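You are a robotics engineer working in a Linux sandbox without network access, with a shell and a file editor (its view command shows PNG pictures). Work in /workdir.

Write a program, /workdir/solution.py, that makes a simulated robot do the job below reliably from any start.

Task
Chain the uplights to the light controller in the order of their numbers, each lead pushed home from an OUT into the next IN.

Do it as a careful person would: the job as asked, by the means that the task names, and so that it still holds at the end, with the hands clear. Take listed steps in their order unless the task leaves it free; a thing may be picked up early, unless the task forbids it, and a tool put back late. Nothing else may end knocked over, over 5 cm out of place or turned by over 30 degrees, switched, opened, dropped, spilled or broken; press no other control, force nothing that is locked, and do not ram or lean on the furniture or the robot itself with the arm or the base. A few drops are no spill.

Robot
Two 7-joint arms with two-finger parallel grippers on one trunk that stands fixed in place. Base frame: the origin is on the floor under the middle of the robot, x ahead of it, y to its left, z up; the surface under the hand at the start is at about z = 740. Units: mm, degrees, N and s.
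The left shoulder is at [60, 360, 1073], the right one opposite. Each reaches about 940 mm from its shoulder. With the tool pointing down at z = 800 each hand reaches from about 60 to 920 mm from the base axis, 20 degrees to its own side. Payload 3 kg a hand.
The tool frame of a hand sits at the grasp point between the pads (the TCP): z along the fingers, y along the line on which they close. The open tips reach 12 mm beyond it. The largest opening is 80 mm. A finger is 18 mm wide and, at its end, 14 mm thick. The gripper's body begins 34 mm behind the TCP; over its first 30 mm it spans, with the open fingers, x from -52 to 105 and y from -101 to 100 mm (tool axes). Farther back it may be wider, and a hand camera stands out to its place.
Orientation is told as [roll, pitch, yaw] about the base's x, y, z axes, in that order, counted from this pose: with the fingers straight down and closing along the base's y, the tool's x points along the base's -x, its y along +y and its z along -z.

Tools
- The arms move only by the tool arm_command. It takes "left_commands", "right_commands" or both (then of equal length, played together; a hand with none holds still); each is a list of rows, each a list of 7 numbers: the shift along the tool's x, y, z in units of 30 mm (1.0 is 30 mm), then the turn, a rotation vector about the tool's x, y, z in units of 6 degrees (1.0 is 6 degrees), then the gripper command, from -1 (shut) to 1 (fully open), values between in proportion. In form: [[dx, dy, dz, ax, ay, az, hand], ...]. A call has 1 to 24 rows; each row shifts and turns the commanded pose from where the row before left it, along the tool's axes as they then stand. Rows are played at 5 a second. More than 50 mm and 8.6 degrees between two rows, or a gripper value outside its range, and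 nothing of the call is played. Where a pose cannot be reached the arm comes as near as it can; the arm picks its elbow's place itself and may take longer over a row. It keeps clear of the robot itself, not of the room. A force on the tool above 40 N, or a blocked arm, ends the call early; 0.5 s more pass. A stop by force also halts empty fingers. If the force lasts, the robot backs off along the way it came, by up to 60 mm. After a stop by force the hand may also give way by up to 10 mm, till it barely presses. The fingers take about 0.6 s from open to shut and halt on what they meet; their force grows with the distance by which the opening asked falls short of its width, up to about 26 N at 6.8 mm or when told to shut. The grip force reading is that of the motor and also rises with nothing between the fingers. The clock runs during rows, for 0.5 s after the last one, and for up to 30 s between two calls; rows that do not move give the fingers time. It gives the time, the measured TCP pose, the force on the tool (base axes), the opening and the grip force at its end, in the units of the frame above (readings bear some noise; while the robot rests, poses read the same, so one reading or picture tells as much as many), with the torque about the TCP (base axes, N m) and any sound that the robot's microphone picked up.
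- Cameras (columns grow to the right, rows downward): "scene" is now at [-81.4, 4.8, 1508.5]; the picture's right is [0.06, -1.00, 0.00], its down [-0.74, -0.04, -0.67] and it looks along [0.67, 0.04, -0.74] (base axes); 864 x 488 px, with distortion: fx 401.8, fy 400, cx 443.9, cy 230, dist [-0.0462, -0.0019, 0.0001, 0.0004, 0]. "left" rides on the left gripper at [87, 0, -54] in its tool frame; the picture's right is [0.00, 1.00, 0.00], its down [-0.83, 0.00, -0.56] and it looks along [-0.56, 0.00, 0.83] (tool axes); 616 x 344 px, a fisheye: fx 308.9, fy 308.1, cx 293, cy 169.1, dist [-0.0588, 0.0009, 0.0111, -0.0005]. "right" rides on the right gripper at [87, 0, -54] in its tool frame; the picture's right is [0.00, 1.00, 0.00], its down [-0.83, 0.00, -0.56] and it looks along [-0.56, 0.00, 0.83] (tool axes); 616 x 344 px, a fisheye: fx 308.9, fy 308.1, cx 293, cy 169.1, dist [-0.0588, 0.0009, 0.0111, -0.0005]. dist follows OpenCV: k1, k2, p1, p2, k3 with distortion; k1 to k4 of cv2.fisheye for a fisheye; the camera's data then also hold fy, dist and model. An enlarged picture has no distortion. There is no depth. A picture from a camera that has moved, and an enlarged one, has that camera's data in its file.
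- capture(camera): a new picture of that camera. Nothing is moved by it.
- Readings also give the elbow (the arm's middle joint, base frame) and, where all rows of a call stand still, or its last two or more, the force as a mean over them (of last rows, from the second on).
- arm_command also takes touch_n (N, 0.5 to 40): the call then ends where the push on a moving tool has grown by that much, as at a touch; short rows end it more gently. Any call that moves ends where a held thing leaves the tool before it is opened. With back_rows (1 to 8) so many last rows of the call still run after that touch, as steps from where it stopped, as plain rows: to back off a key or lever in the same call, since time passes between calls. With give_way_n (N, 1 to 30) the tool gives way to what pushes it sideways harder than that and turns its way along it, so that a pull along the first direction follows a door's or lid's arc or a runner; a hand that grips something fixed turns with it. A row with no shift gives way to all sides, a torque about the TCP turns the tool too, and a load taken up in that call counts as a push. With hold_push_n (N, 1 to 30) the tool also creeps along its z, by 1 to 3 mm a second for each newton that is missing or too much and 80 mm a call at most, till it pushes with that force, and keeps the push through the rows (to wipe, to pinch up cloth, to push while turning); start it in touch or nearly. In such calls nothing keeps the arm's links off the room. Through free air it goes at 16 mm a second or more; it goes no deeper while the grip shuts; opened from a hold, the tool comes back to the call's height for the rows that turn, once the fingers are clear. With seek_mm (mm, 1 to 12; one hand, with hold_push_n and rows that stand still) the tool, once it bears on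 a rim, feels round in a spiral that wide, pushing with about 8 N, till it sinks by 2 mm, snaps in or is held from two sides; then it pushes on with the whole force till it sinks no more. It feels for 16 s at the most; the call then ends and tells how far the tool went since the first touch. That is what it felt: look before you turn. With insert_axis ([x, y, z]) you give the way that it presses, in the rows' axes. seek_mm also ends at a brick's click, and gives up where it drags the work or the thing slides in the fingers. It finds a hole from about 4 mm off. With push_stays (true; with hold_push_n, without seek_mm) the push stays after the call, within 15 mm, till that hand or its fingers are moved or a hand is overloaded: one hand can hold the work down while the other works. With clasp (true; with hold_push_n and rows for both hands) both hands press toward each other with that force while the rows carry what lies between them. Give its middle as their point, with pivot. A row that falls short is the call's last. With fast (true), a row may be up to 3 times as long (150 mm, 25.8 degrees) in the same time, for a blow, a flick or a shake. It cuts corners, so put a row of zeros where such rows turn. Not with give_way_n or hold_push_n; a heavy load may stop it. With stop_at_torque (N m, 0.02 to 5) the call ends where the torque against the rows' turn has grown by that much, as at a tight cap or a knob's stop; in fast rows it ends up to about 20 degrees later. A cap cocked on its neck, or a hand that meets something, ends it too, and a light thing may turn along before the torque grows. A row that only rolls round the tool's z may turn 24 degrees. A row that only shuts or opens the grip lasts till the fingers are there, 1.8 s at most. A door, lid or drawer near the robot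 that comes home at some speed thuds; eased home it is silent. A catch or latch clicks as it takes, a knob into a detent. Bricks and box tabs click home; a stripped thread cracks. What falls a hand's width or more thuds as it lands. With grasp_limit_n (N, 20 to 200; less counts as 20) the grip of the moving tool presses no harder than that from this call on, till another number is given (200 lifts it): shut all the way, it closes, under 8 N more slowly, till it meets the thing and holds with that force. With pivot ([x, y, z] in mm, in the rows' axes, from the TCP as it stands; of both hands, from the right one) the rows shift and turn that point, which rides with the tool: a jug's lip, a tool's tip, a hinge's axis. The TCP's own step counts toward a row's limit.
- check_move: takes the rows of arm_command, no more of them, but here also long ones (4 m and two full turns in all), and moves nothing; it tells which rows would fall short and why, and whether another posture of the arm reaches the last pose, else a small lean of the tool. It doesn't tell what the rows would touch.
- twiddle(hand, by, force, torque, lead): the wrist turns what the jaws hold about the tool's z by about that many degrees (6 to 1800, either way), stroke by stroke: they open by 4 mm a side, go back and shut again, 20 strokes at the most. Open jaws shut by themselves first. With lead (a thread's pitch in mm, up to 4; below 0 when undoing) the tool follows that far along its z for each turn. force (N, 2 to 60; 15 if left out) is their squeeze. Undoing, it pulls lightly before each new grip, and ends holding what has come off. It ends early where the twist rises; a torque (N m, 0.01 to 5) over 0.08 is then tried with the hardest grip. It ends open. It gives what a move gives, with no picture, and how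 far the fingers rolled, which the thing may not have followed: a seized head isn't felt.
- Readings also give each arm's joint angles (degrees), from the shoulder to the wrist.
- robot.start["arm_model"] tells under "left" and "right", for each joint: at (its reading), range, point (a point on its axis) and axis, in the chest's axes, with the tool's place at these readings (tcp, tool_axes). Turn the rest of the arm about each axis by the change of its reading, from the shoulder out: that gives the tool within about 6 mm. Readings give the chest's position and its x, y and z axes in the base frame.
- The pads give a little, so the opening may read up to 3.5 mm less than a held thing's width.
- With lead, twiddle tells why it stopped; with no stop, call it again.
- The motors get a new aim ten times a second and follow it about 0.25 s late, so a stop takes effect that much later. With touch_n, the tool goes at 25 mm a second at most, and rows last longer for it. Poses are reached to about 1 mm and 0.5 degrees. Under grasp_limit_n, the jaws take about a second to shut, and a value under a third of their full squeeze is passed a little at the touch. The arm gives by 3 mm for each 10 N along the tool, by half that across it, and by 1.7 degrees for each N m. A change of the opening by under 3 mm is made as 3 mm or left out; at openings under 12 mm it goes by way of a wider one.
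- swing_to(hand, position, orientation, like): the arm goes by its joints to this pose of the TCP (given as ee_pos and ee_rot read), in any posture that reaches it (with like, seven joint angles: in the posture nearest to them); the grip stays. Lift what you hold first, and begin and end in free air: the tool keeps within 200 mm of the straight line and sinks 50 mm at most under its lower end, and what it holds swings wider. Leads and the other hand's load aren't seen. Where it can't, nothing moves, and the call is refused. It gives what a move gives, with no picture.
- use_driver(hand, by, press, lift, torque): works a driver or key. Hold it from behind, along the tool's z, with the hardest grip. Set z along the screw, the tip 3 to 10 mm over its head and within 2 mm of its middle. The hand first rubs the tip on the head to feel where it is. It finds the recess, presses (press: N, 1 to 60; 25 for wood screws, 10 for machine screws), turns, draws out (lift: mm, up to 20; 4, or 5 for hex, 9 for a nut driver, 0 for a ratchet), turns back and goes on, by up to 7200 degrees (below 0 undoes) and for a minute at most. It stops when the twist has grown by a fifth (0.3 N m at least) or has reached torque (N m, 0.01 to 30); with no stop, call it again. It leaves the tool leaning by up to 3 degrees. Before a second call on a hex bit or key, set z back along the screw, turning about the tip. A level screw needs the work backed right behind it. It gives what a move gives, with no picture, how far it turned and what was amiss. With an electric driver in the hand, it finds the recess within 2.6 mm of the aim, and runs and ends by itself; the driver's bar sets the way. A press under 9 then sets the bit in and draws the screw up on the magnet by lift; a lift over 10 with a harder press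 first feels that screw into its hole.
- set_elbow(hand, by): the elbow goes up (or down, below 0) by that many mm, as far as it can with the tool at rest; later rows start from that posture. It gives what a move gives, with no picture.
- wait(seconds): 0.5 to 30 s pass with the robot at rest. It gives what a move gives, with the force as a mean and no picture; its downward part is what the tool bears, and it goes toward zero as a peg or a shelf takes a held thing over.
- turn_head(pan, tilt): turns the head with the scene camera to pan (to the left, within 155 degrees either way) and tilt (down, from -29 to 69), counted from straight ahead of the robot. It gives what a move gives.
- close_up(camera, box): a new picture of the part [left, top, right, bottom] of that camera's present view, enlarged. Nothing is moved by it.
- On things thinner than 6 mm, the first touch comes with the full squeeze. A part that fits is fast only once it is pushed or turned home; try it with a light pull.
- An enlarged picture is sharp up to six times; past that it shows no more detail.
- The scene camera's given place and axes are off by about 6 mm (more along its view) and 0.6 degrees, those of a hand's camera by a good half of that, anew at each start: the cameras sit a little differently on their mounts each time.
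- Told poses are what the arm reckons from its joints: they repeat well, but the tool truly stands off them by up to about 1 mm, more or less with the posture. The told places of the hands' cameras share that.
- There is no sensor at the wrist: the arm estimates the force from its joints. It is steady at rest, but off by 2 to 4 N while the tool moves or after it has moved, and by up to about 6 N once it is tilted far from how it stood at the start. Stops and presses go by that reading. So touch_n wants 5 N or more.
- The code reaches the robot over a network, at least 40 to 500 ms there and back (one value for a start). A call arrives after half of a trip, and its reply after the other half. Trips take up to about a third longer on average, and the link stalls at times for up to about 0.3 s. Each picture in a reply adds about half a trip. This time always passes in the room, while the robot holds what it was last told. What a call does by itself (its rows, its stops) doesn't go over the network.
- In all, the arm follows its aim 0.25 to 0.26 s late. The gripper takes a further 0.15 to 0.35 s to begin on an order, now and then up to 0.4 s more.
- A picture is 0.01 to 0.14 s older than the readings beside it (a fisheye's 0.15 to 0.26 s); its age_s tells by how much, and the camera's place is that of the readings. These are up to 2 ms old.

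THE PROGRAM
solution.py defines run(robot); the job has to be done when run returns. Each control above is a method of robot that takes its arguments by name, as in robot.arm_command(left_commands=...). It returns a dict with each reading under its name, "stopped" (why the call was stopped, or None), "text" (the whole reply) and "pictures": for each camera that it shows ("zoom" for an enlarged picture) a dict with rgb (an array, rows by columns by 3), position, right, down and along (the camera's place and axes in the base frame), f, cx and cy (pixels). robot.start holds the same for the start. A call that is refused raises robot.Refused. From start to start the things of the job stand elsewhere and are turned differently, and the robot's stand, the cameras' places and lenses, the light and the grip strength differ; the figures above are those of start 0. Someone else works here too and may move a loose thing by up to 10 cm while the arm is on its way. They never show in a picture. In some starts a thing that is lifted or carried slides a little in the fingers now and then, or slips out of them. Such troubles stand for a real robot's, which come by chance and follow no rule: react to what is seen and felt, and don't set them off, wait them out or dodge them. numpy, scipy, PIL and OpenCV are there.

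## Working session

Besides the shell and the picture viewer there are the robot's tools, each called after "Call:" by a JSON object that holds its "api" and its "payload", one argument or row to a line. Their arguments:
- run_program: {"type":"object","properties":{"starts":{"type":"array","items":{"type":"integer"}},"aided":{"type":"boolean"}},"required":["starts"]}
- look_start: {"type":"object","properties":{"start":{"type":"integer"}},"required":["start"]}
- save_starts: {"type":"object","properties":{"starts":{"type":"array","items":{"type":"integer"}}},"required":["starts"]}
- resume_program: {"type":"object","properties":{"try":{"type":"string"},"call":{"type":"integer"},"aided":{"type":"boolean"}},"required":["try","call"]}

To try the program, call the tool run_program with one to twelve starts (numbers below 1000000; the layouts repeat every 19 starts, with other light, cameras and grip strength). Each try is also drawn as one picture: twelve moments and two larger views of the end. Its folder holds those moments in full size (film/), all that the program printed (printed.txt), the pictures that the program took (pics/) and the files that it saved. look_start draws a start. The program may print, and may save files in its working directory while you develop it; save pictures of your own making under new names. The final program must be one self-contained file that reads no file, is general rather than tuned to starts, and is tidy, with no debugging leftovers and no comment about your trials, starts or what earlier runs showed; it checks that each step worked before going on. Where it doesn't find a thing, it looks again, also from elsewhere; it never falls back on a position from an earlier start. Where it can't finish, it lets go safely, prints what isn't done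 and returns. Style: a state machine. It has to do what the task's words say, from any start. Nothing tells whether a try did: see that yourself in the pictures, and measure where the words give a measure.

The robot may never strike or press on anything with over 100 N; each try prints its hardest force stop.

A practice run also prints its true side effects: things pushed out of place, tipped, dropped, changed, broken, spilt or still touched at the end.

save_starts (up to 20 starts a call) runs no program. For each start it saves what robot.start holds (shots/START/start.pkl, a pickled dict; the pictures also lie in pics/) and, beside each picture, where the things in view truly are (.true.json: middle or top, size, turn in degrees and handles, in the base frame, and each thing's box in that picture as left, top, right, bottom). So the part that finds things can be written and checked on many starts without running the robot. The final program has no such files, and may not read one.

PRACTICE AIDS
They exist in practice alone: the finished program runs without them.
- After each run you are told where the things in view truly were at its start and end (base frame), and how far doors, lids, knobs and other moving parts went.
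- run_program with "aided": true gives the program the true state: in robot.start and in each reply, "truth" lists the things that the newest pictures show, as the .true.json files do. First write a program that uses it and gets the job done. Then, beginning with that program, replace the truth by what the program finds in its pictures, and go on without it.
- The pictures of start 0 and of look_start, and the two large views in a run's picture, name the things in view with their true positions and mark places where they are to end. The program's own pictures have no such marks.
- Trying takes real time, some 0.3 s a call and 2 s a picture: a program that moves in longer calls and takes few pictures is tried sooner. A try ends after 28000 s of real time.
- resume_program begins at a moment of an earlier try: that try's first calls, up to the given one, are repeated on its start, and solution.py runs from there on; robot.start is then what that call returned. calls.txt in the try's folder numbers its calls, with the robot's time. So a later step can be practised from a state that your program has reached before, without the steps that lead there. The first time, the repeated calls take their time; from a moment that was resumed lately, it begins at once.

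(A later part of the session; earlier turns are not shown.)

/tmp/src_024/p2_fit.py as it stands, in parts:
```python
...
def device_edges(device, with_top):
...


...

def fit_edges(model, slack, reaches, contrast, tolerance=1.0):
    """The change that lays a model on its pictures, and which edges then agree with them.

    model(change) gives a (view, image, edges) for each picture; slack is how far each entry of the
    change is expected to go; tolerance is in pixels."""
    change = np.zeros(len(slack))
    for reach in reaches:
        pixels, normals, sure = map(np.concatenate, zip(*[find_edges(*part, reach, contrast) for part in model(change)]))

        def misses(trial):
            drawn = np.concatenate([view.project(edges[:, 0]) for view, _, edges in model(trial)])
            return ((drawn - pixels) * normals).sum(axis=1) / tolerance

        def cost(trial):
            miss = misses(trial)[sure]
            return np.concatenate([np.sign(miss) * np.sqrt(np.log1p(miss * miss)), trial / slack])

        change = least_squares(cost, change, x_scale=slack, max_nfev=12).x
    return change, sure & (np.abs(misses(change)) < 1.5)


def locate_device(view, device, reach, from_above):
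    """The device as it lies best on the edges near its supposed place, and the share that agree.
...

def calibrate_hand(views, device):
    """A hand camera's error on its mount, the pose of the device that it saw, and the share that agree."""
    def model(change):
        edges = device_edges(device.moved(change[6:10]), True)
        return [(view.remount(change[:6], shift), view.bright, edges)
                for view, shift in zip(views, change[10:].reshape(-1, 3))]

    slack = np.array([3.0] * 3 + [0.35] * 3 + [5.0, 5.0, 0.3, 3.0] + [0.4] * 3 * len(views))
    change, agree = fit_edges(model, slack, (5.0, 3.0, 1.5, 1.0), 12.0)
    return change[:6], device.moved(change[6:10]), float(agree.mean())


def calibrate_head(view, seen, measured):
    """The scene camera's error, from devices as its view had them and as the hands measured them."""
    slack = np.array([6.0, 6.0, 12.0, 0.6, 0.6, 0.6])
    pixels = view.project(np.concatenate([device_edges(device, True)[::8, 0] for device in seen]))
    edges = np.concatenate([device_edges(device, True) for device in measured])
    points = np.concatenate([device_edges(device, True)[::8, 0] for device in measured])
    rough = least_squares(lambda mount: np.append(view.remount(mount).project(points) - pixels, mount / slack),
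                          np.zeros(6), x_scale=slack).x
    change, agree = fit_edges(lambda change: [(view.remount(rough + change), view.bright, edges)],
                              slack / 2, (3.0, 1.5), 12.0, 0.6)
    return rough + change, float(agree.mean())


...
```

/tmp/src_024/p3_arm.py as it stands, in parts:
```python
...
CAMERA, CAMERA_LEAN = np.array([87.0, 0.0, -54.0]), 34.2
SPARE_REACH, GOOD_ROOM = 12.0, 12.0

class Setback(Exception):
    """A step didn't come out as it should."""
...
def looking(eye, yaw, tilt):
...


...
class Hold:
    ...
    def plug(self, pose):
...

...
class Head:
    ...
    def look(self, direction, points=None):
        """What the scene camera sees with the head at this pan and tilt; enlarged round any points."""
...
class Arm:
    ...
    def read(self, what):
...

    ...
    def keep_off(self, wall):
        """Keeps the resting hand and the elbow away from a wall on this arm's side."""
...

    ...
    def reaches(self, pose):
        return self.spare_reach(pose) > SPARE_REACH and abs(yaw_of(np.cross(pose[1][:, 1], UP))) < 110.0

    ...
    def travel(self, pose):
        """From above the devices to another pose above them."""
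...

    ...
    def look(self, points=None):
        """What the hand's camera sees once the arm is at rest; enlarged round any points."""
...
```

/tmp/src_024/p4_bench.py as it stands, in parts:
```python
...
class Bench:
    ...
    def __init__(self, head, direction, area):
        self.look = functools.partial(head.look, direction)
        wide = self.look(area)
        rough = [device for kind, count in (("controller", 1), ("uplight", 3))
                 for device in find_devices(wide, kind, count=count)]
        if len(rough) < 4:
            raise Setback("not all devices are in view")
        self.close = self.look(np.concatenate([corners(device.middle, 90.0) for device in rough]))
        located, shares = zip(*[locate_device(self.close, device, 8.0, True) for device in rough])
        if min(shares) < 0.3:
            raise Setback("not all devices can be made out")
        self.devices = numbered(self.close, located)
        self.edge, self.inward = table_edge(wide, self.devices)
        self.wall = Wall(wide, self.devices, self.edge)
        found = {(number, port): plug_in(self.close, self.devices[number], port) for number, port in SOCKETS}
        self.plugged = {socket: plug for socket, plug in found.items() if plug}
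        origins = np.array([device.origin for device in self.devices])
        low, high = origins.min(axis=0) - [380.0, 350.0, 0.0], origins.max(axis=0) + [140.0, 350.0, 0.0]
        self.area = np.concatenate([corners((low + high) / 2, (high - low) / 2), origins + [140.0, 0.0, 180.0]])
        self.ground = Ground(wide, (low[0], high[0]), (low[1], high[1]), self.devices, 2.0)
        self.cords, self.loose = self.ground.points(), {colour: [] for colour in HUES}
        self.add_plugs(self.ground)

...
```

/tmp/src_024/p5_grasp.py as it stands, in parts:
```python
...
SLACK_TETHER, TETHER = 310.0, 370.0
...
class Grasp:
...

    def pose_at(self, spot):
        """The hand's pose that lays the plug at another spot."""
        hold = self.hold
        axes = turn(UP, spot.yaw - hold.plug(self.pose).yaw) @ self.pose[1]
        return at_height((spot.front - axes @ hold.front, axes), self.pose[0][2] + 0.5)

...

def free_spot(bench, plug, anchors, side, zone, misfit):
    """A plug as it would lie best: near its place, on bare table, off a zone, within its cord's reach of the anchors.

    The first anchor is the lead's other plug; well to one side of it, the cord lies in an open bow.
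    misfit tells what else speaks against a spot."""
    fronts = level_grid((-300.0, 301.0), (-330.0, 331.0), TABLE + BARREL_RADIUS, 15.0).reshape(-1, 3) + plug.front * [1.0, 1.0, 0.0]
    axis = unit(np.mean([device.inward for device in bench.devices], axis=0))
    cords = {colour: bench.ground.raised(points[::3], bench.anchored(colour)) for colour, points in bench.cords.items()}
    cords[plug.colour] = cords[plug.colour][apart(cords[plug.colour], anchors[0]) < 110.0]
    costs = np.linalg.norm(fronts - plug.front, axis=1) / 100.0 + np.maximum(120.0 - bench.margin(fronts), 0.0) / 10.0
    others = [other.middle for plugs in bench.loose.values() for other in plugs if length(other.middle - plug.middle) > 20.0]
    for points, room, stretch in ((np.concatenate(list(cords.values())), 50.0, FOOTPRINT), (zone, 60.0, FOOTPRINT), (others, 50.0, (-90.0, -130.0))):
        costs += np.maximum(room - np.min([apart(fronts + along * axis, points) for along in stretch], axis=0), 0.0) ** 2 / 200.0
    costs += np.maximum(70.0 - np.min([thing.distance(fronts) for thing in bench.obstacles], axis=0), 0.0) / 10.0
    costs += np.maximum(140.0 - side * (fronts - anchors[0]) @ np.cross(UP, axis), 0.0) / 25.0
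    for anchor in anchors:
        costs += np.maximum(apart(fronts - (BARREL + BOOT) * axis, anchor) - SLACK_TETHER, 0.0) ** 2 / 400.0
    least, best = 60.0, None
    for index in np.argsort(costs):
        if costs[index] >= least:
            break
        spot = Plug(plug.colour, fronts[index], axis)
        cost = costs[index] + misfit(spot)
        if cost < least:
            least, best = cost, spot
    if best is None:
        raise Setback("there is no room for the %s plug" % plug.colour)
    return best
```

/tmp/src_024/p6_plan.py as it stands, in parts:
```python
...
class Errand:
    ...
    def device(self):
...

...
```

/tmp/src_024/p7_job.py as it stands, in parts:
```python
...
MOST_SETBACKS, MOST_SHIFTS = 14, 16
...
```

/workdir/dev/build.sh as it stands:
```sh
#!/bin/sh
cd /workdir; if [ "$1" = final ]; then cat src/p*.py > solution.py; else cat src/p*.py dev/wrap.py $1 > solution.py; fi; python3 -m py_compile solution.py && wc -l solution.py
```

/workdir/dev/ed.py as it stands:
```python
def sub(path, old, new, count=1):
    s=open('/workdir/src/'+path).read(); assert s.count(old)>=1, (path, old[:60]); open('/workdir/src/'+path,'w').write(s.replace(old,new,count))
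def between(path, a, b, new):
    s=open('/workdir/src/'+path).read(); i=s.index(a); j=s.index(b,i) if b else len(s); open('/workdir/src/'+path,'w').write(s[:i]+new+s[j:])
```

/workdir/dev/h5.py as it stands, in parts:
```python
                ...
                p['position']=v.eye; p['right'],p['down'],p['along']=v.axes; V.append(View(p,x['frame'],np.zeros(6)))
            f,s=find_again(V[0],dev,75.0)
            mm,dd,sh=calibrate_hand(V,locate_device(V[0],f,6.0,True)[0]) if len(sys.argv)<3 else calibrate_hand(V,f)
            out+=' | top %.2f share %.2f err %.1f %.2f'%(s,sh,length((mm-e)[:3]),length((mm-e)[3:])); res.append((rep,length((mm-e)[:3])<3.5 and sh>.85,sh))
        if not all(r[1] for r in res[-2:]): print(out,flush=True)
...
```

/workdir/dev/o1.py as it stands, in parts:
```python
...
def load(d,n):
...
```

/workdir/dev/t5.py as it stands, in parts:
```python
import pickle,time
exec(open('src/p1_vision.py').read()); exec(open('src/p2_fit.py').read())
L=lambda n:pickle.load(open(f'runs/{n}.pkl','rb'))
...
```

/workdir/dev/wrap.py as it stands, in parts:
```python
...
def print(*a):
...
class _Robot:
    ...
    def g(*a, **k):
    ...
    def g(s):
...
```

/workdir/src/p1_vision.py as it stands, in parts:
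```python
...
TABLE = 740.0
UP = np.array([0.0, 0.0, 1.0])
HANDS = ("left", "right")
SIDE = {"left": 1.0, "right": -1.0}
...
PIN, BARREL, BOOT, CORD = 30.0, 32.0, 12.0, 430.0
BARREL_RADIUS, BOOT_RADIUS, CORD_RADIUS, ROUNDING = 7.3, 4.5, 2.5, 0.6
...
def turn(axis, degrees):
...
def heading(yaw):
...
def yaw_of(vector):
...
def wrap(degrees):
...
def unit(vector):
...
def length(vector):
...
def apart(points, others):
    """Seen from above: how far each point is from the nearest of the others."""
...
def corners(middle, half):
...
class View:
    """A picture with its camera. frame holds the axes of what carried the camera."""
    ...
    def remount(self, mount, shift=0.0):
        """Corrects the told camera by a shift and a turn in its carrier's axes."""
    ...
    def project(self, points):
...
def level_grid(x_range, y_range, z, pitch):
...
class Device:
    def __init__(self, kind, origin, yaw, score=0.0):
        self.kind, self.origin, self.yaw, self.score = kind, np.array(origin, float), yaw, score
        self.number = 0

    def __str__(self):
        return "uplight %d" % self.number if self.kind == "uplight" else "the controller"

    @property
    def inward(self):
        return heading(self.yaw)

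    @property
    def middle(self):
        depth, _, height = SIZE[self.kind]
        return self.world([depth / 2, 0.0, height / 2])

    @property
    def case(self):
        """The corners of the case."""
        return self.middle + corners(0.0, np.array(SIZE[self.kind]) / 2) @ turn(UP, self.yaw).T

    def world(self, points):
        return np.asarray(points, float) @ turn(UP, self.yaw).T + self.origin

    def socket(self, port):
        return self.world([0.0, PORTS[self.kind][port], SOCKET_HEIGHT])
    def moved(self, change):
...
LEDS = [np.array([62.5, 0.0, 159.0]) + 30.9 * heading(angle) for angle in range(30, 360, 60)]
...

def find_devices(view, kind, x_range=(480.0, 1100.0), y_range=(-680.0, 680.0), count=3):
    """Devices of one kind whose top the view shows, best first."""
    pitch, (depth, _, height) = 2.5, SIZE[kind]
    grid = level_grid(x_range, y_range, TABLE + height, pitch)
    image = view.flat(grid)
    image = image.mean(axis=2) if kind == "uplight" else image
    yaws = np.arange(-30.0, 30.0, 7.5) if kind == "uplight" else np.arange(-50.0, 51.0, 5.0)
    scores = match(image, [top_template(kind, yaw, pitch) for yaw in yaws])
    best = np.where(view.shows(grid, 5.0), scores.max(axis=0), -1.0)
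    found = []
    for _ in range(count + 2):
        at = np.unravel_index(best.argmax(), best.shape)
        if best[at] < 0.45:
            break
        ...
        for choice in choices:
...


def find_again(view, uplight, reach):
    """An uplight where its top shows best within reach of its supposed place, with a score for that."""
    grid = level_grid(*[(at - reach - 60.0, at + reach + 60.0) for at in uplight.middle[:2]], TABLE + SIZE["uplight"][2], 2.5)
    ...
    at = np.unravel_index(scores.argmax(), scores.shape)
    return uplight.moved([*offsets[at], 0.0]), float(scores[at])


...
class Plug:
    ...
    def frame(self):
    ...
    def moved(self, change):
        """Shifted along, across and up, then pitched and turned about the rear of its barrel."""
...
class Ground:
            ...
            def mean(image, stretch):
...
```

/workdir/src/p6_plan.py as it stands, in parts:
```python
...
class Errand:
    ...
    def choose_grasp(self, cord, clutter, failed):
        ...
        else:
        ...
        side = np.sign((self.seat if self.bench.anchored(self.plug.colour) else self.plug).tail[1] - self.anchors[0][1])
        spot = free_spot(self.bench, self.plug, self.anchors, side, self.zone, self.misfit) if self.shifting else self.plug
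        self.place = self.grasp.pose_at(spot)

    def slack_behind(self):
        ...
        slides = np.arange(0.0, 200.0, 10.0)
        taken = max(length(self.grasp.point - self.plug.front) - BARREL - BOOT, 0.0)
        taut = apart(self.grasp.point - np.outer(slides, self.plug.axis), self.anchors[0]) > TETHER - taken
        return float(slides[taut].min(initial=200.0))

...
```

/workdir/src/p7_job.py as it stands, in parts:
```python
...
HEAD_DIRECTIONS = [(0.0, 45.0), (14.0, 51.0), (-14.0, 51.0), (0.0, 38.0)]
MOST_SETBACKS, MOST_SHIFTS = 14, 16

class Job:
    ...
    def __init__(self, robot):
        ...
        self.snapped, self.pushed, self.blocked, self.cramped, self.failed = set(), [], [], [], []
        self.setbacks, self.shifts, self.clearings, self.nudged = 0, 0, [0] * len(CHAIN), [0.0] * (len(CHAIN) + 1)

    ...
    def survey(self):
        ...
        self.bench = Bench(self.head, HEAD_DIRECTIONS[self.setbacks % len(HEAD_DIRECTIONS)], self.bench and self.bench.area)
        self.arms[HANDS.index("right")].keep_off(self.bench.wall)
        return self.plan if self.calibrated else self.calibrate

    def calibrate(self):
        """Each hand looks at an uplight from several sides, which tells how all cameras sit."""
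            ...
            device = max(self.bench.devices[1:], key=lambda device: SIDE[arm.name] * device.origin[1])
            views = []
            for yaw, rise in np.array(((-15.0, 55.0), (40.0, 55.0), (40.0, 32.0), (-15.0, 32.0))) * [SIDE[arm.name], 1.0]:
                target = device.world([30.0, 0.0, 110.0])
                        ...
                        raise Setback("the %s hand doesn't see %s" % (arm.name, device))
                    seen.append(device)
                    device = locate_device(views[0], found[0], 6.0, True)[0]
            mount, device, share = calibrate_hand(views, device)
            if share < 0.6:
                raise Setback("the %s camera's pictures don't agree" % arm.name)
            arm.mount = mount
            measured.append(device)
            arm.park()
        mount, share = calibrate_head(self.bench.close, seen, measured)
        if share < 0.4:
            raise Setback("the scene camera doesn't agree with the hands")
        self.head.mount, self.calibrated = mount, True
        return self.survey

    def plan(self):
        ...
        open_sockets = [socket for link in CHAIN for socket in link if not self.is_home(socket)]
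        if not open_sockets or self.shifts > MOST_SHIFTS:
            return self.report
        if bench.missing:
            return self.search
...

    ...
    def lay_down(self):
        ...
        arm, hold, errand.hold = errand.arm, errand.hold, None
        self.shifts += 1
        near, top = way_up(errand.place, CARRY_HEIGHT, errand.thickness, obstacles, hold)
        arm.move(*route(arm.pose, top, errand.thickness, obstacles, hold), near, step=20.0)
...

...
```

```bash
cd /workdir && grep -h calibrate_hand runs/0{1[5-9],2}*/log.txt | sed 's/.*calibrate_hand \(\[[^]]*\]\).*/\1/' | python3 -c "
import sys,numpy as np
M=np.array([eval(l) for l in sys.stdin]); M=np.unique(M.round(0),axis=0); print(len(M), M.std(0).round(2), np.percentile(np.linalg.norm(M[:,:3],axis=1),[50,90,99,100]))"
python3 - <<'E'
exec(open('dev/ed.py').read())
between('p2_fit.py','def calibrate_hand','def calibrate_head','''def calibrate_hand(views, device):
    """A hand camera's error on its mount, the pose of the uplight that it saw, and the share that agree."""
    def model(change):
        edges = device_edges(seen[0].moved(change[6:10]), True)
        return [(view.remount(change[:6], shift), view.bright, edges)
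                for view, shift in zip(views, change[10:].reshape(-1, 3))]

    seen = [locate_device(view, find_again(view, device, 75.0)[0], 7.0, True)[0] for view in views]
    pixels = drawn([(view, None, device_edges(other, True)) for view, other in zip(views, seen)])
    slack = np.array([3.0] * 3 + [0.35] * 3 + [5.0, 5.0, 0.3, 3.0] + [0.4] * 3 * len(views))
    rough = least_squares(lambda change: np.append((drawn(model(change)) - pixels)[::8] / 4.0, change / slack), 0 * slack, x_scale=slack).x
    change, agree = fit_edges(model, slack, (5.0, 3.0, 1.5, 1.0), 12.0, start=rough)
    return change[:6], seen[0].moved(change[6:10]), float(agree.mean())


''')
sub('p2_fit.py','def fit_edges(model, slack, reaches, contrast, tolerance=1.0):','''def drawn(parts):
    """The pixels at which each (view, image, edges) has its edges."""
    return np.concatenate([view.project(edges[:, 0]) for view, _, edges in parts])


def fit_edges(model, slack, reaches, contrast, tolerance=1.0, start=0.0):''')
sub('p2_fit.py','change = np.zeros(len(slack))\n','change = np.zeros(len(slack)) + start\n')
sub('p2_fit.py','''            drawn = np.concatenate([view.project(edges[:, 0]) for view, _, edges in model(trial)])
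            return ((drawn - pixels)''','''            return ((drawn(model(trial)) - pixels)''')
E
sed -i 's/mm,dd,sh=calibrate_hand(V,locate_device.*/mm,dd,sh=calibrate_hand(V,dev)/' dev/h5.py; head -20 dev/o1.py; nproc; (time python3 dev/h5.py 0 & python3 dev/h5.py 1; wait) 2>&1 | tail -40
```

```text
44 [3.27 1.76 2.97 0.15 0.21 0.15] [ 4.79469762  8.17683907 11.64234875 12.80624847]
import pickle,glob,time
for f in sorted(glob.glob('src/p[1-6]*.py')): exec(open(f).read())
def load(d,n):
    x=pickle.load(open('%s/v%d.pkl'%(d,n),'rb')); return View(x['picture'],x['frame'],x['mount'])
class R:
    Refused=KeyError
    start=pickle.load(open('shots/0/start.pkl','rb'))
class H:
    def __init__(s,*v): s.v=list(v)
    def look(s,*a): return s.v.pop(0)
if __name__=='__main__':
  d='runs/017_start0'
  for a in (11,15,19):
    j=Job(R); t=time.time(); j.bench=b=Bench(H(load(d,a),load(d,a+1)),None,None); print('bench',time.time()-t,b.wall.y,{k:b.gap(k) for k in b.plugged})
    j.snapped={(0,'OUT')}; t=time.time(); s=j.plan(); e=j.errand; print(s.__name__,e.socket,e.arm.name,np.round(e.posture),e.shifting,e.roll,e.twist,time.time()-t)
    if s==j.inspect:
      for sh in (False,True):
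        e.shifting=sh; cord=cord_from(e.plug,b.cords[e.plug.colour]); t=time.time()
        e.choose_grasp(cord,others_among(b.cords,e.plug,cord),[]); print('  ',e.grasp.pose[0].round(),e.place[0].round(),[p[0].round() for p in e.lifting],e.arm.linkage.room_along(np.array(e.posture),[e.arm.overview(e.plug)]+e.way()),time.time()-t)
      print([(p[0].round(),p[1][:,2].round(2)) for p in e.grasp.shedding(np.array([e.plug.at(-5.)]*5))])
2
024_start23 -1 | top 0.62 share 0.98 err 1.0 0.05 | top 0.60 share 0.85 err 2.5 0.31
024_start28  1 | top 0.83 share 0.97 err 0.3 0.02 | top 0.83 share 0.79 err 2.6 0.47
024_start30  1 | top 0.64 share 0.42 err 12.7 1.65 | top 0.82 share 0.96 err 1.0 0.04
runs/024_start24 [696.5  41.  740. ] 0.6847364902496338 [(array([707.5002856 ,  38.7121331 , 739.32456647]), np.float64(2.0207108037839303)), 0.5615384615384615]
024_start31  1 | top 0.66 share 0.39 err 14.1 1.75 | top 0.81 share 0.79 err 1.7 0.30
024_start31 -1 | top 0.76 share 0.96 err 1.2 0.06 | top 0.56 share 0.38 err 14.2 1.77
024_start30 -1 | top 0.68 share 0.97 err 1.2 0.02 | top 0.48 share 0.40 err 14.2 1.68
024_start32  1 | top 0.81 share 0.98 err 1.2 0.03 | top 0.73 share 0.41 err 14.4 1.78
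024_start33  1 | top 0.81 share 0.97 err 1.7 0.10 | top 0.72 share 0.40 err 14.2 1.74
024_start33 -1 | top 0.57 share 0.98 err 1.2 0.02 | top 0.50 share 0.42 err 12.6 1.56
024_start35 -1 | top 0.66 share 0.96 err 1.6 0.03 | top 0.79 share 0.56 err 7.7 1.15
024_start36 -1 | top 0.69 share 0.97 err 1.6 0.03 | top 0.80 share 0.60 err 6.4 1.03
[np.float64(0.93), np.float64(0.64)] 28

real	2m15.554s
user	2m7.924s
sys	0m0.670s
024_start37 -1 | top 0.53 share 0.95 err 0.7 0.05 | top 0.46 share 0.35 err 18.3 1.91
[np.float64(0.94), np.float64(0.62)] 32
```

```bash
cd /workdir && cat > dev/h6.py <<'E'
import sys,re,os; sys.path.insert(0,'dev')
exec(open('dev/o1.py').read().split("if __name__")[0])
rng=np.random.default_rng(1)
for d in ['runs/024_start%d'%k for k in (30,31,32,33)]:
    L=open(d+'/log.txt').read().split('\n')
    i=next(k for k,l in enumerate(L) if l.startswith('== calibrate'))
    dv=[l for l in L[:i] if l.startswith('   devices')][-1]
    D=[Device('uplight',[float(x),float(y),740],float(w)) for x,y,w in re.findall(r'\d:\[(-?\d+), (-?\d+)\] (-?[\d.]+)',dv)[1:]]
    n=int(next(l for l in L[i:] if l.startswith('   view')).split()[1])
    M=[np.array(eval(l.split('calibrate_hand')[1].split(']')[0]+']')) for l in L if 'calibrate_hand' in l]
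    for k,side,m in ((n,1,M[0]),(n+4,-1,M[1])):
        dev=max(D,key=lambda q:side*q.origin[1])
        e=np.append(unit(rng.normal(size=3))*13,rng.normal(size=3)*0.4); V=[]
        for q in range(4):
            x=pickle.load(open('%s/v%d.pkl'%(d,k+q),'rb')); v=View(x['picture'],x['frame'],m-e); p=dict(x['picture'])
            p['position']=v.eye; p['right'],p['down'],p['along']=v.axes; V.append(View(p,x['frame'],np.zeros(6)))
        print(d,side,e.round(1))
        for v in V:
            f,s=find_again(v,dev,75.); g,sh=locate_device(v,f,7.,True)
            print('   err',(v.frame@e[:3]).round(0),(f.origin-dev.origin).round(0),round(s,2),(g.origin-f.origin).round(1),round(g.yaw-f.yaw,1),round(sh,2))
E
python3 dev/h6.py
```

```text
runs/024_start30 1 [ 4.7 11.2  4.5 -0.5  0.4  0.2]
   err [-2. 12. -5.] [-18. -28.   0.] 0.82 [ 2.9 -0.7  0.6] -0.4 0.75
   err [-11.   5.  -5.] [ -8. -18.   0.] 0.8 [1.9 0.6 1.2] -0.2 0.73
   err [-10.   7.  -6.] [  8. -10.   0.] 0.7 [-2.5  2.5  0.3] -1.0 0.3
   err [ 0. 11. -6.] [  0. -30.   0.] 0.79 [-0.5  0.6  0.3] -0.8 0.32
runs/024_start30 -1 [-8.   8.7  5.4  0.1  0.   0.2]
   err [ 6. 10. -5.] [-32. -20.   0.] 0.73 [3.5 1.9 0.7] -0.2 0.62
   err [12.  0. -5.] [-35. -10.   0.] 0.8 [-0.5 -0.9  1. ] -1.1 0.57
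   err [13. -1. -2.] [-35. -10.   0.] 0.76 [-2.6  2.   2. ] -0.8 1.0
   err [ 8. 10. -2.] [-28. -18.   0.] 0.77 [-5.9 -0.7  2.2] -0.5 1.0
runs/024_start31 1 [-10.7  -2.4  -7.    0.2   0.   -0.1]
   err [10. -5.  7.] [-20.   5.   0.] 0.71 [11.4 -1.8 -0.8] -0.5 0.52
   err [10.  5.  7.] [-18. -18.   0.] 0.69 [ 9.3  4.8 -0.8] 0.0 0.37
   err [ 7.  3. 11.] [-28. -20.   0.] 0.64 [ 4.1  2.2 -0.1] -4.2 0.2
   err [ 6. -4. 11.] [-30.   8.   0.] 0.72 [-0.1  2.2  0.1] -4.0 0.2
runs/024_start31 -1 [-12.3  -4.1   0.1  -0.1   0.5   0.4]
   err [13. -0.  0.] [-8.  0.  0.] 0.82 [ 3.1 -1.8  0.4] 0.5 0.94
   err [  7. -11.   0.] [-2. 10.  0.] 0.8 [ 3.3 -3.5  0.8] 0.5 0.92
   err [  6. -10.   5.] [-8. 12.  0.] 0.76 [ 8.1 -5.2 -1.8] 0.7 0.96
   err [12. -0.  5.] [-15.  -2.   0.] 0.76 [ 9.2  0.5 -1.9] 0.6 0.87
runs/024_start32 1 [-10.7  -7.4  -0.7  -0.2   0.1   0.1]
   err [  8. -10.   1.] [12. 10.  0.] 0.81 [ 4.6 -1.3 -0.1] 0.6 0.96
   err [13.  1.  1.] [ 8. -5.  0.] 0.78 [ 5.9  3.2 -0.4] 0.7 0.98
   err [12.  0.  5.] [ 2. -8.  0.] 0.71 [ 8.6  3.1 -1.5] -0.6 0.53
   err [  7. -10.   5.] [ 5. 12.  0.] 0.78 [ 3.5 -0.8 -0.4] 0.2 0.39
runs/024_start32 -1 [11.4 -6.  -2.   0.8  0.3  0.3]
   err [-10.  -9.   2.] [32.  5.  0.] 0.79 [ 6.1  1.9 -0.2] -0.1 0.92
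   err [-13.   3.   2.] [40. -2.  0.] 0.86 [ 5.4 -3.3 -0.7] -0.4 0.8
   err [-12.   3.  -3.] [ 52. -10.   0.] 0.78 [-4.6  2.5  0.7] 0.3 0.51
   err [-9. -9. -3.] [52. 10.  0.] 0.76 [-8.1 -1.3  0.7] 3.4 0.38
runs/024_start33 1 [ -3.9 -12.4   1.3   0.   -0.5  -0.3]
   err [  1. -13.  -1.] [-15.  20.   0.] 0.81 [ 3.9 -2.7  0.2] -0.3 0.91
   err [11. -7. -1.] [-25.   8.   0.] 0.79 [4.2 2.  0.4] -0.0 0.94
   err [11. -7.  0.] [-28.   5.   0.] 0.71 [ 6.   4.2 -1.2] -0.1 0.98
   err [  1. -13.   0.] [-20.  20.   0.] 0.8 [ 8.2 -2.6 -1.2] -0.3 0.99
runs/024_start33 -1 [ -1.  -12.9  -1.3   0.    0.   -0.2]
   err [  2. -13.   1.] [-12.  22.   0.] 0.6 [ 4.1 -0.9 -0.2] 0.1 0.94
   err [-9. -9.  1.] [ 0. 22.  0.] 0.7 [ 3.  -3.6 -0.4] -0.2 1.0
   err [-9. -9.  2.] [ 0. 22.  0.] 0.76 [ 3.5 -4.3 -0.4] -0.2 1.0
   err [  2. -13.   2.] [-15.  22.   0.] 0.72 [ 7.3 -0.6 -1. ] -0.1 0.98
```

```bash
cd /workdir && python3 - <<'E'
exec(open('dev/ed.py').read())
sub('p2_fit.py','def calibrate_hand','''def locate_freely(view, uplight):
    """An uplight as it lies in a view whose camera may stand off in any direction, also in height."""
    found = find_again(view, uplight, 75.0)
    sight = unit(found.world(np.mean(LEDS, axis=0)) - view.eye)
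    return max((locate_device(view, found.moved([*(farther * sight), 0.0]), 3.0, True) for farther in np.arange(-36.0, 28.0, 9.0)),
               key=lambda choice: choice[1])[0]


def calibrate_hand''')
sub('p2_fit.py','seen = [locate_device(view, find_again(view, device, 75.0)[0], 7.0, True)[0] for view in views]','seen = [locate_freely(view, device) for view in views]')
sub('p1_vision.py','''"""An uplight where its top shows best within reach of its supposed place, with a score for that."""''','''"""An uplight where its top shows best within reach of its supposed place."""''')
sub('p1_vision.py','return uplight.moved([*offsets[at], 0.0]), float(scores[at])','return uplight.moved([*offsets[at], 0.0])')
E
sed -i 's/f,s=find_again(V\[0\],dev,75.0)/s=time.process_time()/; s/top %.2f share/t %.1f share/; s/%(s,sh,/%(time.process_time()-s,sh,/; s/v=load(d,n); f,s=.*/continue/' dev/h5.py; (time python3 dev/h5.py 0 & python3 dev/h5.py 1; wait) 2>&1 | tail -40
```

```text
023_start26  1 | t 6.0 share 0.97 err 4.5 0.13 | t 7.7 share 0.97 err 4.9 0.19
023_start20  1 | t 6.6 share 0.98 err 4.6 0.18 | t 7.7 share 0.98 err 4.9 0.22
023_start26 -1 | t 4.9 share 0.93 err 5.5 0.07 | t 4.8 share 0.93 err 0.5 0.05
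023_start20 -1 | t 6.0 share 0.98 err 5.3 0.01 | t 6.3 share 0.98 err 0.4 0.04
024_start23  1 | t 5.6 share 0.96 err 4.6 0.02 | t 4.3 share 0.96 err 5.4 0.08
024_start22  1 | t 3.7 share 0.98 err 0.5 0.03 | t 5.8 share 0.98 err 5.4 0.04
024_start23 -1 | t 5.1 share 0.98 err 6.5 0.05 | t 3.7 share 0.97 err 11.3 0.04
024_start22 -1 | t 4.3 share 0.98 err 6.1 0.07 | t 3.7 share 0.97 err 10.7 0.01
024_start28  1 | t 4.0 share 0.97 err 0.3 0.02 | t 4.5 share 0.97 err 10.8 0.09
024_start29  1 | t 4.5 share 0.97 err 0.4 0.05 | t 6.1 share 0.97 err 9.6 0.01
024_start28 -1 | t 4.9 share 0.95 err 5.9 0.09 | t 4.8 share 0.95 err 0.8 0.12
024_start29 -1 | t 4.2 share 0.97 err 4.5 0.12 | t 5.5 share 0.97 err 0.6 0.11
024_start30  1 | t 5.7 share 0.96 err 10.7 0.09 | t 7.9 share 0.96 err 11.9 0.09
024_start31  1 | t 8.7 share 0.96 err 10.9 0.06 | t 6.7 share 0.97 err 10.5 0.04
024_start30 -1 | t 6.8 share 0.97 err 1.2 0.02 | t 5.5 share 0.96 err 12.6 0.08
024_start31 -1 | t 5.1 share 0.96 err 5.1 0.09 | t 6.2 share 0.96 err 16.2 0.18
024_start32  1 | t 4.8 share 0.98 err 5.1 0.03 | t 5.9 share 0.98 err 5.9 0.13
024_start33  1 | t 6.4 share 0.97 err 5.9 0.11 | t 6.3 share 0.97 err 6.5 0.05
024_start32 -1 | t 6.1 share 0.96 err 5.2 0.02 | t 7.8 share 0.97 err 10.3 0.05
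024_start33 -1 | t 7.5 share 0.98 err 1.2 0.02 | t 8.7 share 0.98 err 6.7 0.04
024_start35  1 | t 9.2 share 0.97 err 0.6 0.13 | t 7.6 share 0.97 err 6.0 0.03
024_start36  1 | t 7.6 share 0.97 err 1.4 0.16 | t 6.6 share 0.97 err 6.9 0.04
024_start35 -1 | t 5.9 share 0.96 err 6.6 0.04 | t 6.4 share 0.96 err 10.1 0.08
024_start36 -1 | t 6.6 share 0.96 err 6.7 0.02 | t 6.7 share 0.96 err 10.2 0.04
[np.float64(0.43), np.float64(0.29)] 28

real	3m5.412s
user	2m57.429s
sys	0m0.508s
024_start37 -1 | t 6.0 share 0.95 err 5.6 0.09 | t 5.8 share 0.95 err 0.2 0.14
[np.float64(0.38), np.float64(0.38)] 32
```

```bash
cd /workdir && python3 - <<'E'
exec(open('dev/ed.py').read())
sub('p2_fit.py','edges = device_edges(seen[0].moved(change[6:10]), True)','edges = device_edges(device.moved(change[6:10]), True)')
sub('p2_fit.py','return change[:6], seen[0].moved(change[6:10])','return change[:6], device.moved(change[6:10])')
sub('p2_fit.py','[5.0, 5.0, 0.3, 3.0]','[25.0, 25.0, 0.3, 3.0]')
between('p2_fit.py','    seen = [locate_freely','    slack = np.array([3.0] * 3','''    pixels = drawn([(view, None, device_edges(locate_freely(view, device), True)) for view in views])
''')
import glob,json
zs=set()
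for f in glob.glob('shots/*/pics/*scene*.true.json'):
    t=json.load(open(f)); t=t if isinstance(t,list) else t.get('things',t)
    zs|={(a['name'],round(a['centre'][2])) for a in t if 'light' in a['name']}
print(zs)
E
(time python3 dev/h5.py 0 & python3 dev/h5.py 1; wait) 2>&1 | tail -40
```

```text
{('uplight', 819), ('light controller', 785)}
[np.float64(1.0), np.float64(1.0)] 28

real	2m39.756s
user	2m38.111s
sys	0m0.432s
[np.float64(1.0), np.float64(1.0)] 32
```

```bash
cd /workdir && python3 - <<'E'
exec(open('dev/ed.py').read())
# calibration
between('p7_job.py','            views = []\n            for yaw, rise','            arm.mount = mount','''            seen.append(device)
            views = []
            for yaw, rise in np.array(((-15.0, 55.0), (40.0, 55.0), (40.0, 32.0), (-15.0, 32.0))) * [SIDE[arm.name], 1.0]:
                target = device.world([30.0, 0.0, 110.0])
                sight = turn(UP, device.yaw / 2 + yaw) @ turn([0, 1, 0], rise)[:, 0]
                arm.travel(looking(target - 270.0 * sight, device.yaw / 2 + yaw, 90.0 - rise - CAMERA_LEAN))
                views.append(arm.look(corners(target, 75.0 if views else 110.0)))
                device = find_again(views[0], seen[-1])
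            mount, device, share = calibrate_hand(views, device)
            if share < 0.7:
                raise Setback("the %s camera's pictures don't agree" % arm.name)
''')
sub('p1_vision.py','def find_again(view, uplight, reach):','def find_again(view, uplight, reach=75.0):')
sub('p2_fit.py','find_again(view, uplight, 75.0)','find_again(view, uplight)')
sub('p1_vision.py','def find_devices(view, kind, x_range=(480.0, 1100.0), y_range=(-680.0, 680.0), count=3):','def find_devices(view, kind, count):')
sub('p1_vision.py','grid = level_grid(x_range, y_range, TABLE + height, pitch)','grid = level_grid((480.0, 1100.0), (-680.0, 680.0), TABLE + height, pitch)')
sub('p4_bench.py','find_devices(wide, kind, count=count)','find_devices(wide, kind, count)')
# bookkeeping
sub('p7_job.py','MOST_SETBACKS, MOST_SHIFTS = 14, 16','MOST_SETBACKS, MOST_ERRANDS = 14, 40')
sub('p7_job.py','self.setbacks, self.shifts,','self.setbacks, self.errands,')
sub('p7_job.py','''        self.arms[HANDS.index("right")].keep_off(self.bench.wall)
''','''        self.arms[HANDS.index("right")].keep_off(self.bench.wall)
        self.snapped &= set(self.bench.plugged)
        self.pushed = [socket for socket in self.pushed if socket in self.bench.plugged]
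''')
sub('p7_job.py','''        if not open_sockets or self.shifts > MOST_SHIFTS:
            return self.report
''','''        self.errands += 1
        if not open_sockets or self.errands > MOST_ERRANDS:
            return self.report
''')
sub('p7_job.py','        self.shifts += 1\n','')
# tether and turned spots
sub('p5_grasp.py','''    def pose_at(self, spot):''','''    @property
    def cord_taken(self):
        """How much cord lies between the plug and the fingers."""
        return max(length(self.point - self.plug.front) - BARREL - BOOT, 0.0)

    def turned_toward(self, direction):
        """The plug's axis when the hand has turned it as far toward a direction as it can."""
        yaw = np.clip(self.yaw + wrap(yaw_of(direction) - self.plug.yaw), -MOST_YAW + 15.0, MOST_YAW - 15.0)
        return heading(self.plug.yaw + yaw - self.yaw)

    def pose_at(self, spot):''')
sub('p3_arm.py','SPARE_REACH, GOOD_ROOM = 12.0, 12.0','SPARE_REACH, GOOD_ROOM, MOST_YAW = 12.0, 12.0, 110.0')
sub('p3_arm.py','UP))) < 110.0','UP))) < MOST_YAW')
sub('p5_grasp.py','def free_spot(bench, plug, anchors, side, zone, misfit):','def free_spot(bench, grasp, anchors, side, zone, misfit):')
sub('p5_grasp.py','"""A plug as it would lie best:','"""A grasped plug as it would lie best:')
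between('p5_grasp.py','    fronts = level_grid((-300.0','    cords = {colour','''    plug, inward = grasp.plug, unit(np.mean([device.inward for device in bench.devices], axis=0))
    fronts = level_grid((-300.0, 301.0), (-330.0, 331.0), TABLE + BARREL_RADIUS, 15.0).reshape(-1, 3) + plug.front * [1.0, 1.0, 0.0]
    axis = grasp.turned_toward(inward)
''')
sub('p5_grasp.py','@ np.cross(UP, axis), 0.0) / 25.0','@ np.cross(UP, inward), 0.0) / 25.0')
between('p5_grasp.py','    for anchor in anchors:','    least, best = 60.0','''    held = (grasp.point if grasp.cord_taken else plug.tail) - plug.front
    held = fronts + turn(UP, yaw_of(axis) - plug.yaw) @ held
    for anchor in anchors:
        costs += np.maximum(apart(held, anchor) + grasp.cord_taken - SLACK_TETHER, 0.0) ** 2 / 400.0
''')
sub('p6_plan.py','free_spot(self.bench, self.plug,','free_spot(self.bench, self.grasp,')
sub('p6_plan.py','''        taken = max(length(self.grasp.point - self.plug.front) - BARREL - BOOT, 0.0)
''','')
sub('p6_plan.py','> TETHER - taken','> TETHER - self.grasp.cord_taken')
E
dev/sum.sh 024; grep -n "F40\|limit at 40" -B6 runs/024_start*/log.txt | grep "==\|limit at 40" | cut -c1-220
```

```text
22: ; 12b>2I l*; 16r>0O l*; 20r>1I r*; 24b>1O r*; 28y>3I r*; 32y>2O l NG SHIFT SHED; 35y>2O l SHED*; real 1035.14; 
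23: ; NUDGE12:2O,1; 15b>2I l*; 20y>2O aside r SHIFT; 24y>2O aside r SHIFT; 28r>0O l*; 33r>1I r SHED*; 38b>1O r NG SHIFT; 41b>1O r*; 45y>2O r*; 49y>3I r*; real 1195.81; 
24: ; ! calibrate: the left hand doesn't see uplight 2; ! calibrate: the left hand doesn't see uplight 2; ! calibrate: the left hand doesn't see uplight 2; ! calibrate: the left hand doesn't see uplight 2; ! calibrate: the left hand doesn't see uplight 2; Not done: no plug is home in the OUT of the controller.; Not done: no plug is home in the IN of uplight 1.; Not done: no plug is home in the OUT of uplight 1.; Not done: no plug is home in the IN of uplight 2.; Not done: no plug is home in the OUT of uplight 2.; Not done: no plug is home in the IN of uplight 3.; real 193.77; 
28: ; 12b>2I l*; 16r>0O l*; 20r>1I l NG SHIFT; 23r>1I r*; 27b>1O r*; 31y>3I r*; 35y>2O r*; real 1130.23; 
29: ; 12b>2I l*; 16r>0O l*; 20r>1I r SHED F40 r*; 27b>1O r*; 31y>3I r*; 35y>2O l*; real 1116.13; 
30: ; 12r>1I aside l SHIFT; 15b>2I l*; 19r>0O l*; 23r>1I l*; 27b>1O r*; 31y>2O r*; 35y>3I r NG SHIFT; 38y>3I r*; real 1109.30; 
31: ; 12b>2I l*; 16r>0O l*; 20r>1I r NG SHIFT; 23r>1I r*; 27b>1O r*; 31y>3I r*; 35y>2O l*; real 1140.69; 
32: ; 13y>2O aside l NG SHIFT; 16b>2I l*; 20r>0O l*; 24r>1I l NG SHIFT; 27r>1I l*; 31b>1O l*; 35y>2O l REFUSED*; 39y>3I r*; real 1116.06; 
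33: ; 12b>2I l*; 16r>1I l*; 20r>0O l NG SHIFT; 23r>0O l*; 27b>1O r*; 31y>3I r*; 35y>2O l REFUSED NG SHIFT SHED REFUSED SOUND(pop); 38y>2O l*; 42y>3I r r*; real 1242.84; 
35: ; 12b>2I l*; 16b>1O aside r SHIFT; 19r>1I l*; 23r>0O l*; 27b>1O r*; 31y>3I r*; 35y>2O r*; real 1013.95; 
36: ; 12b>2I l*; 16b>1O aside r SHIFT; 19r>0O l*; 23r>1I r NG SHIFT SHED; 26r>1I r*; 30b>1O r*; 34y>3I r*; 38y>2O l*; real 1142.07; 
37: ; 12b>2I l*; 16r>0O l*; 20r>1I l SHED*; 24b>1O r*; 28y>3I r*; 32y>2O l NG SHIFT SHED; 35y>2O l*; real 1052.76; 
runs/024_start29/log.txt:164:   ! arm_command #126 stopped in row 5 (right hand): the force on the tool passed its limit at 40 N (the readings are from after the stop); the commanded pose is now the measured one None
```

```bash
cd /workdir && dev/build.sh && cp -r src /tmp/src_025
```

```text
1984 solution.py
```

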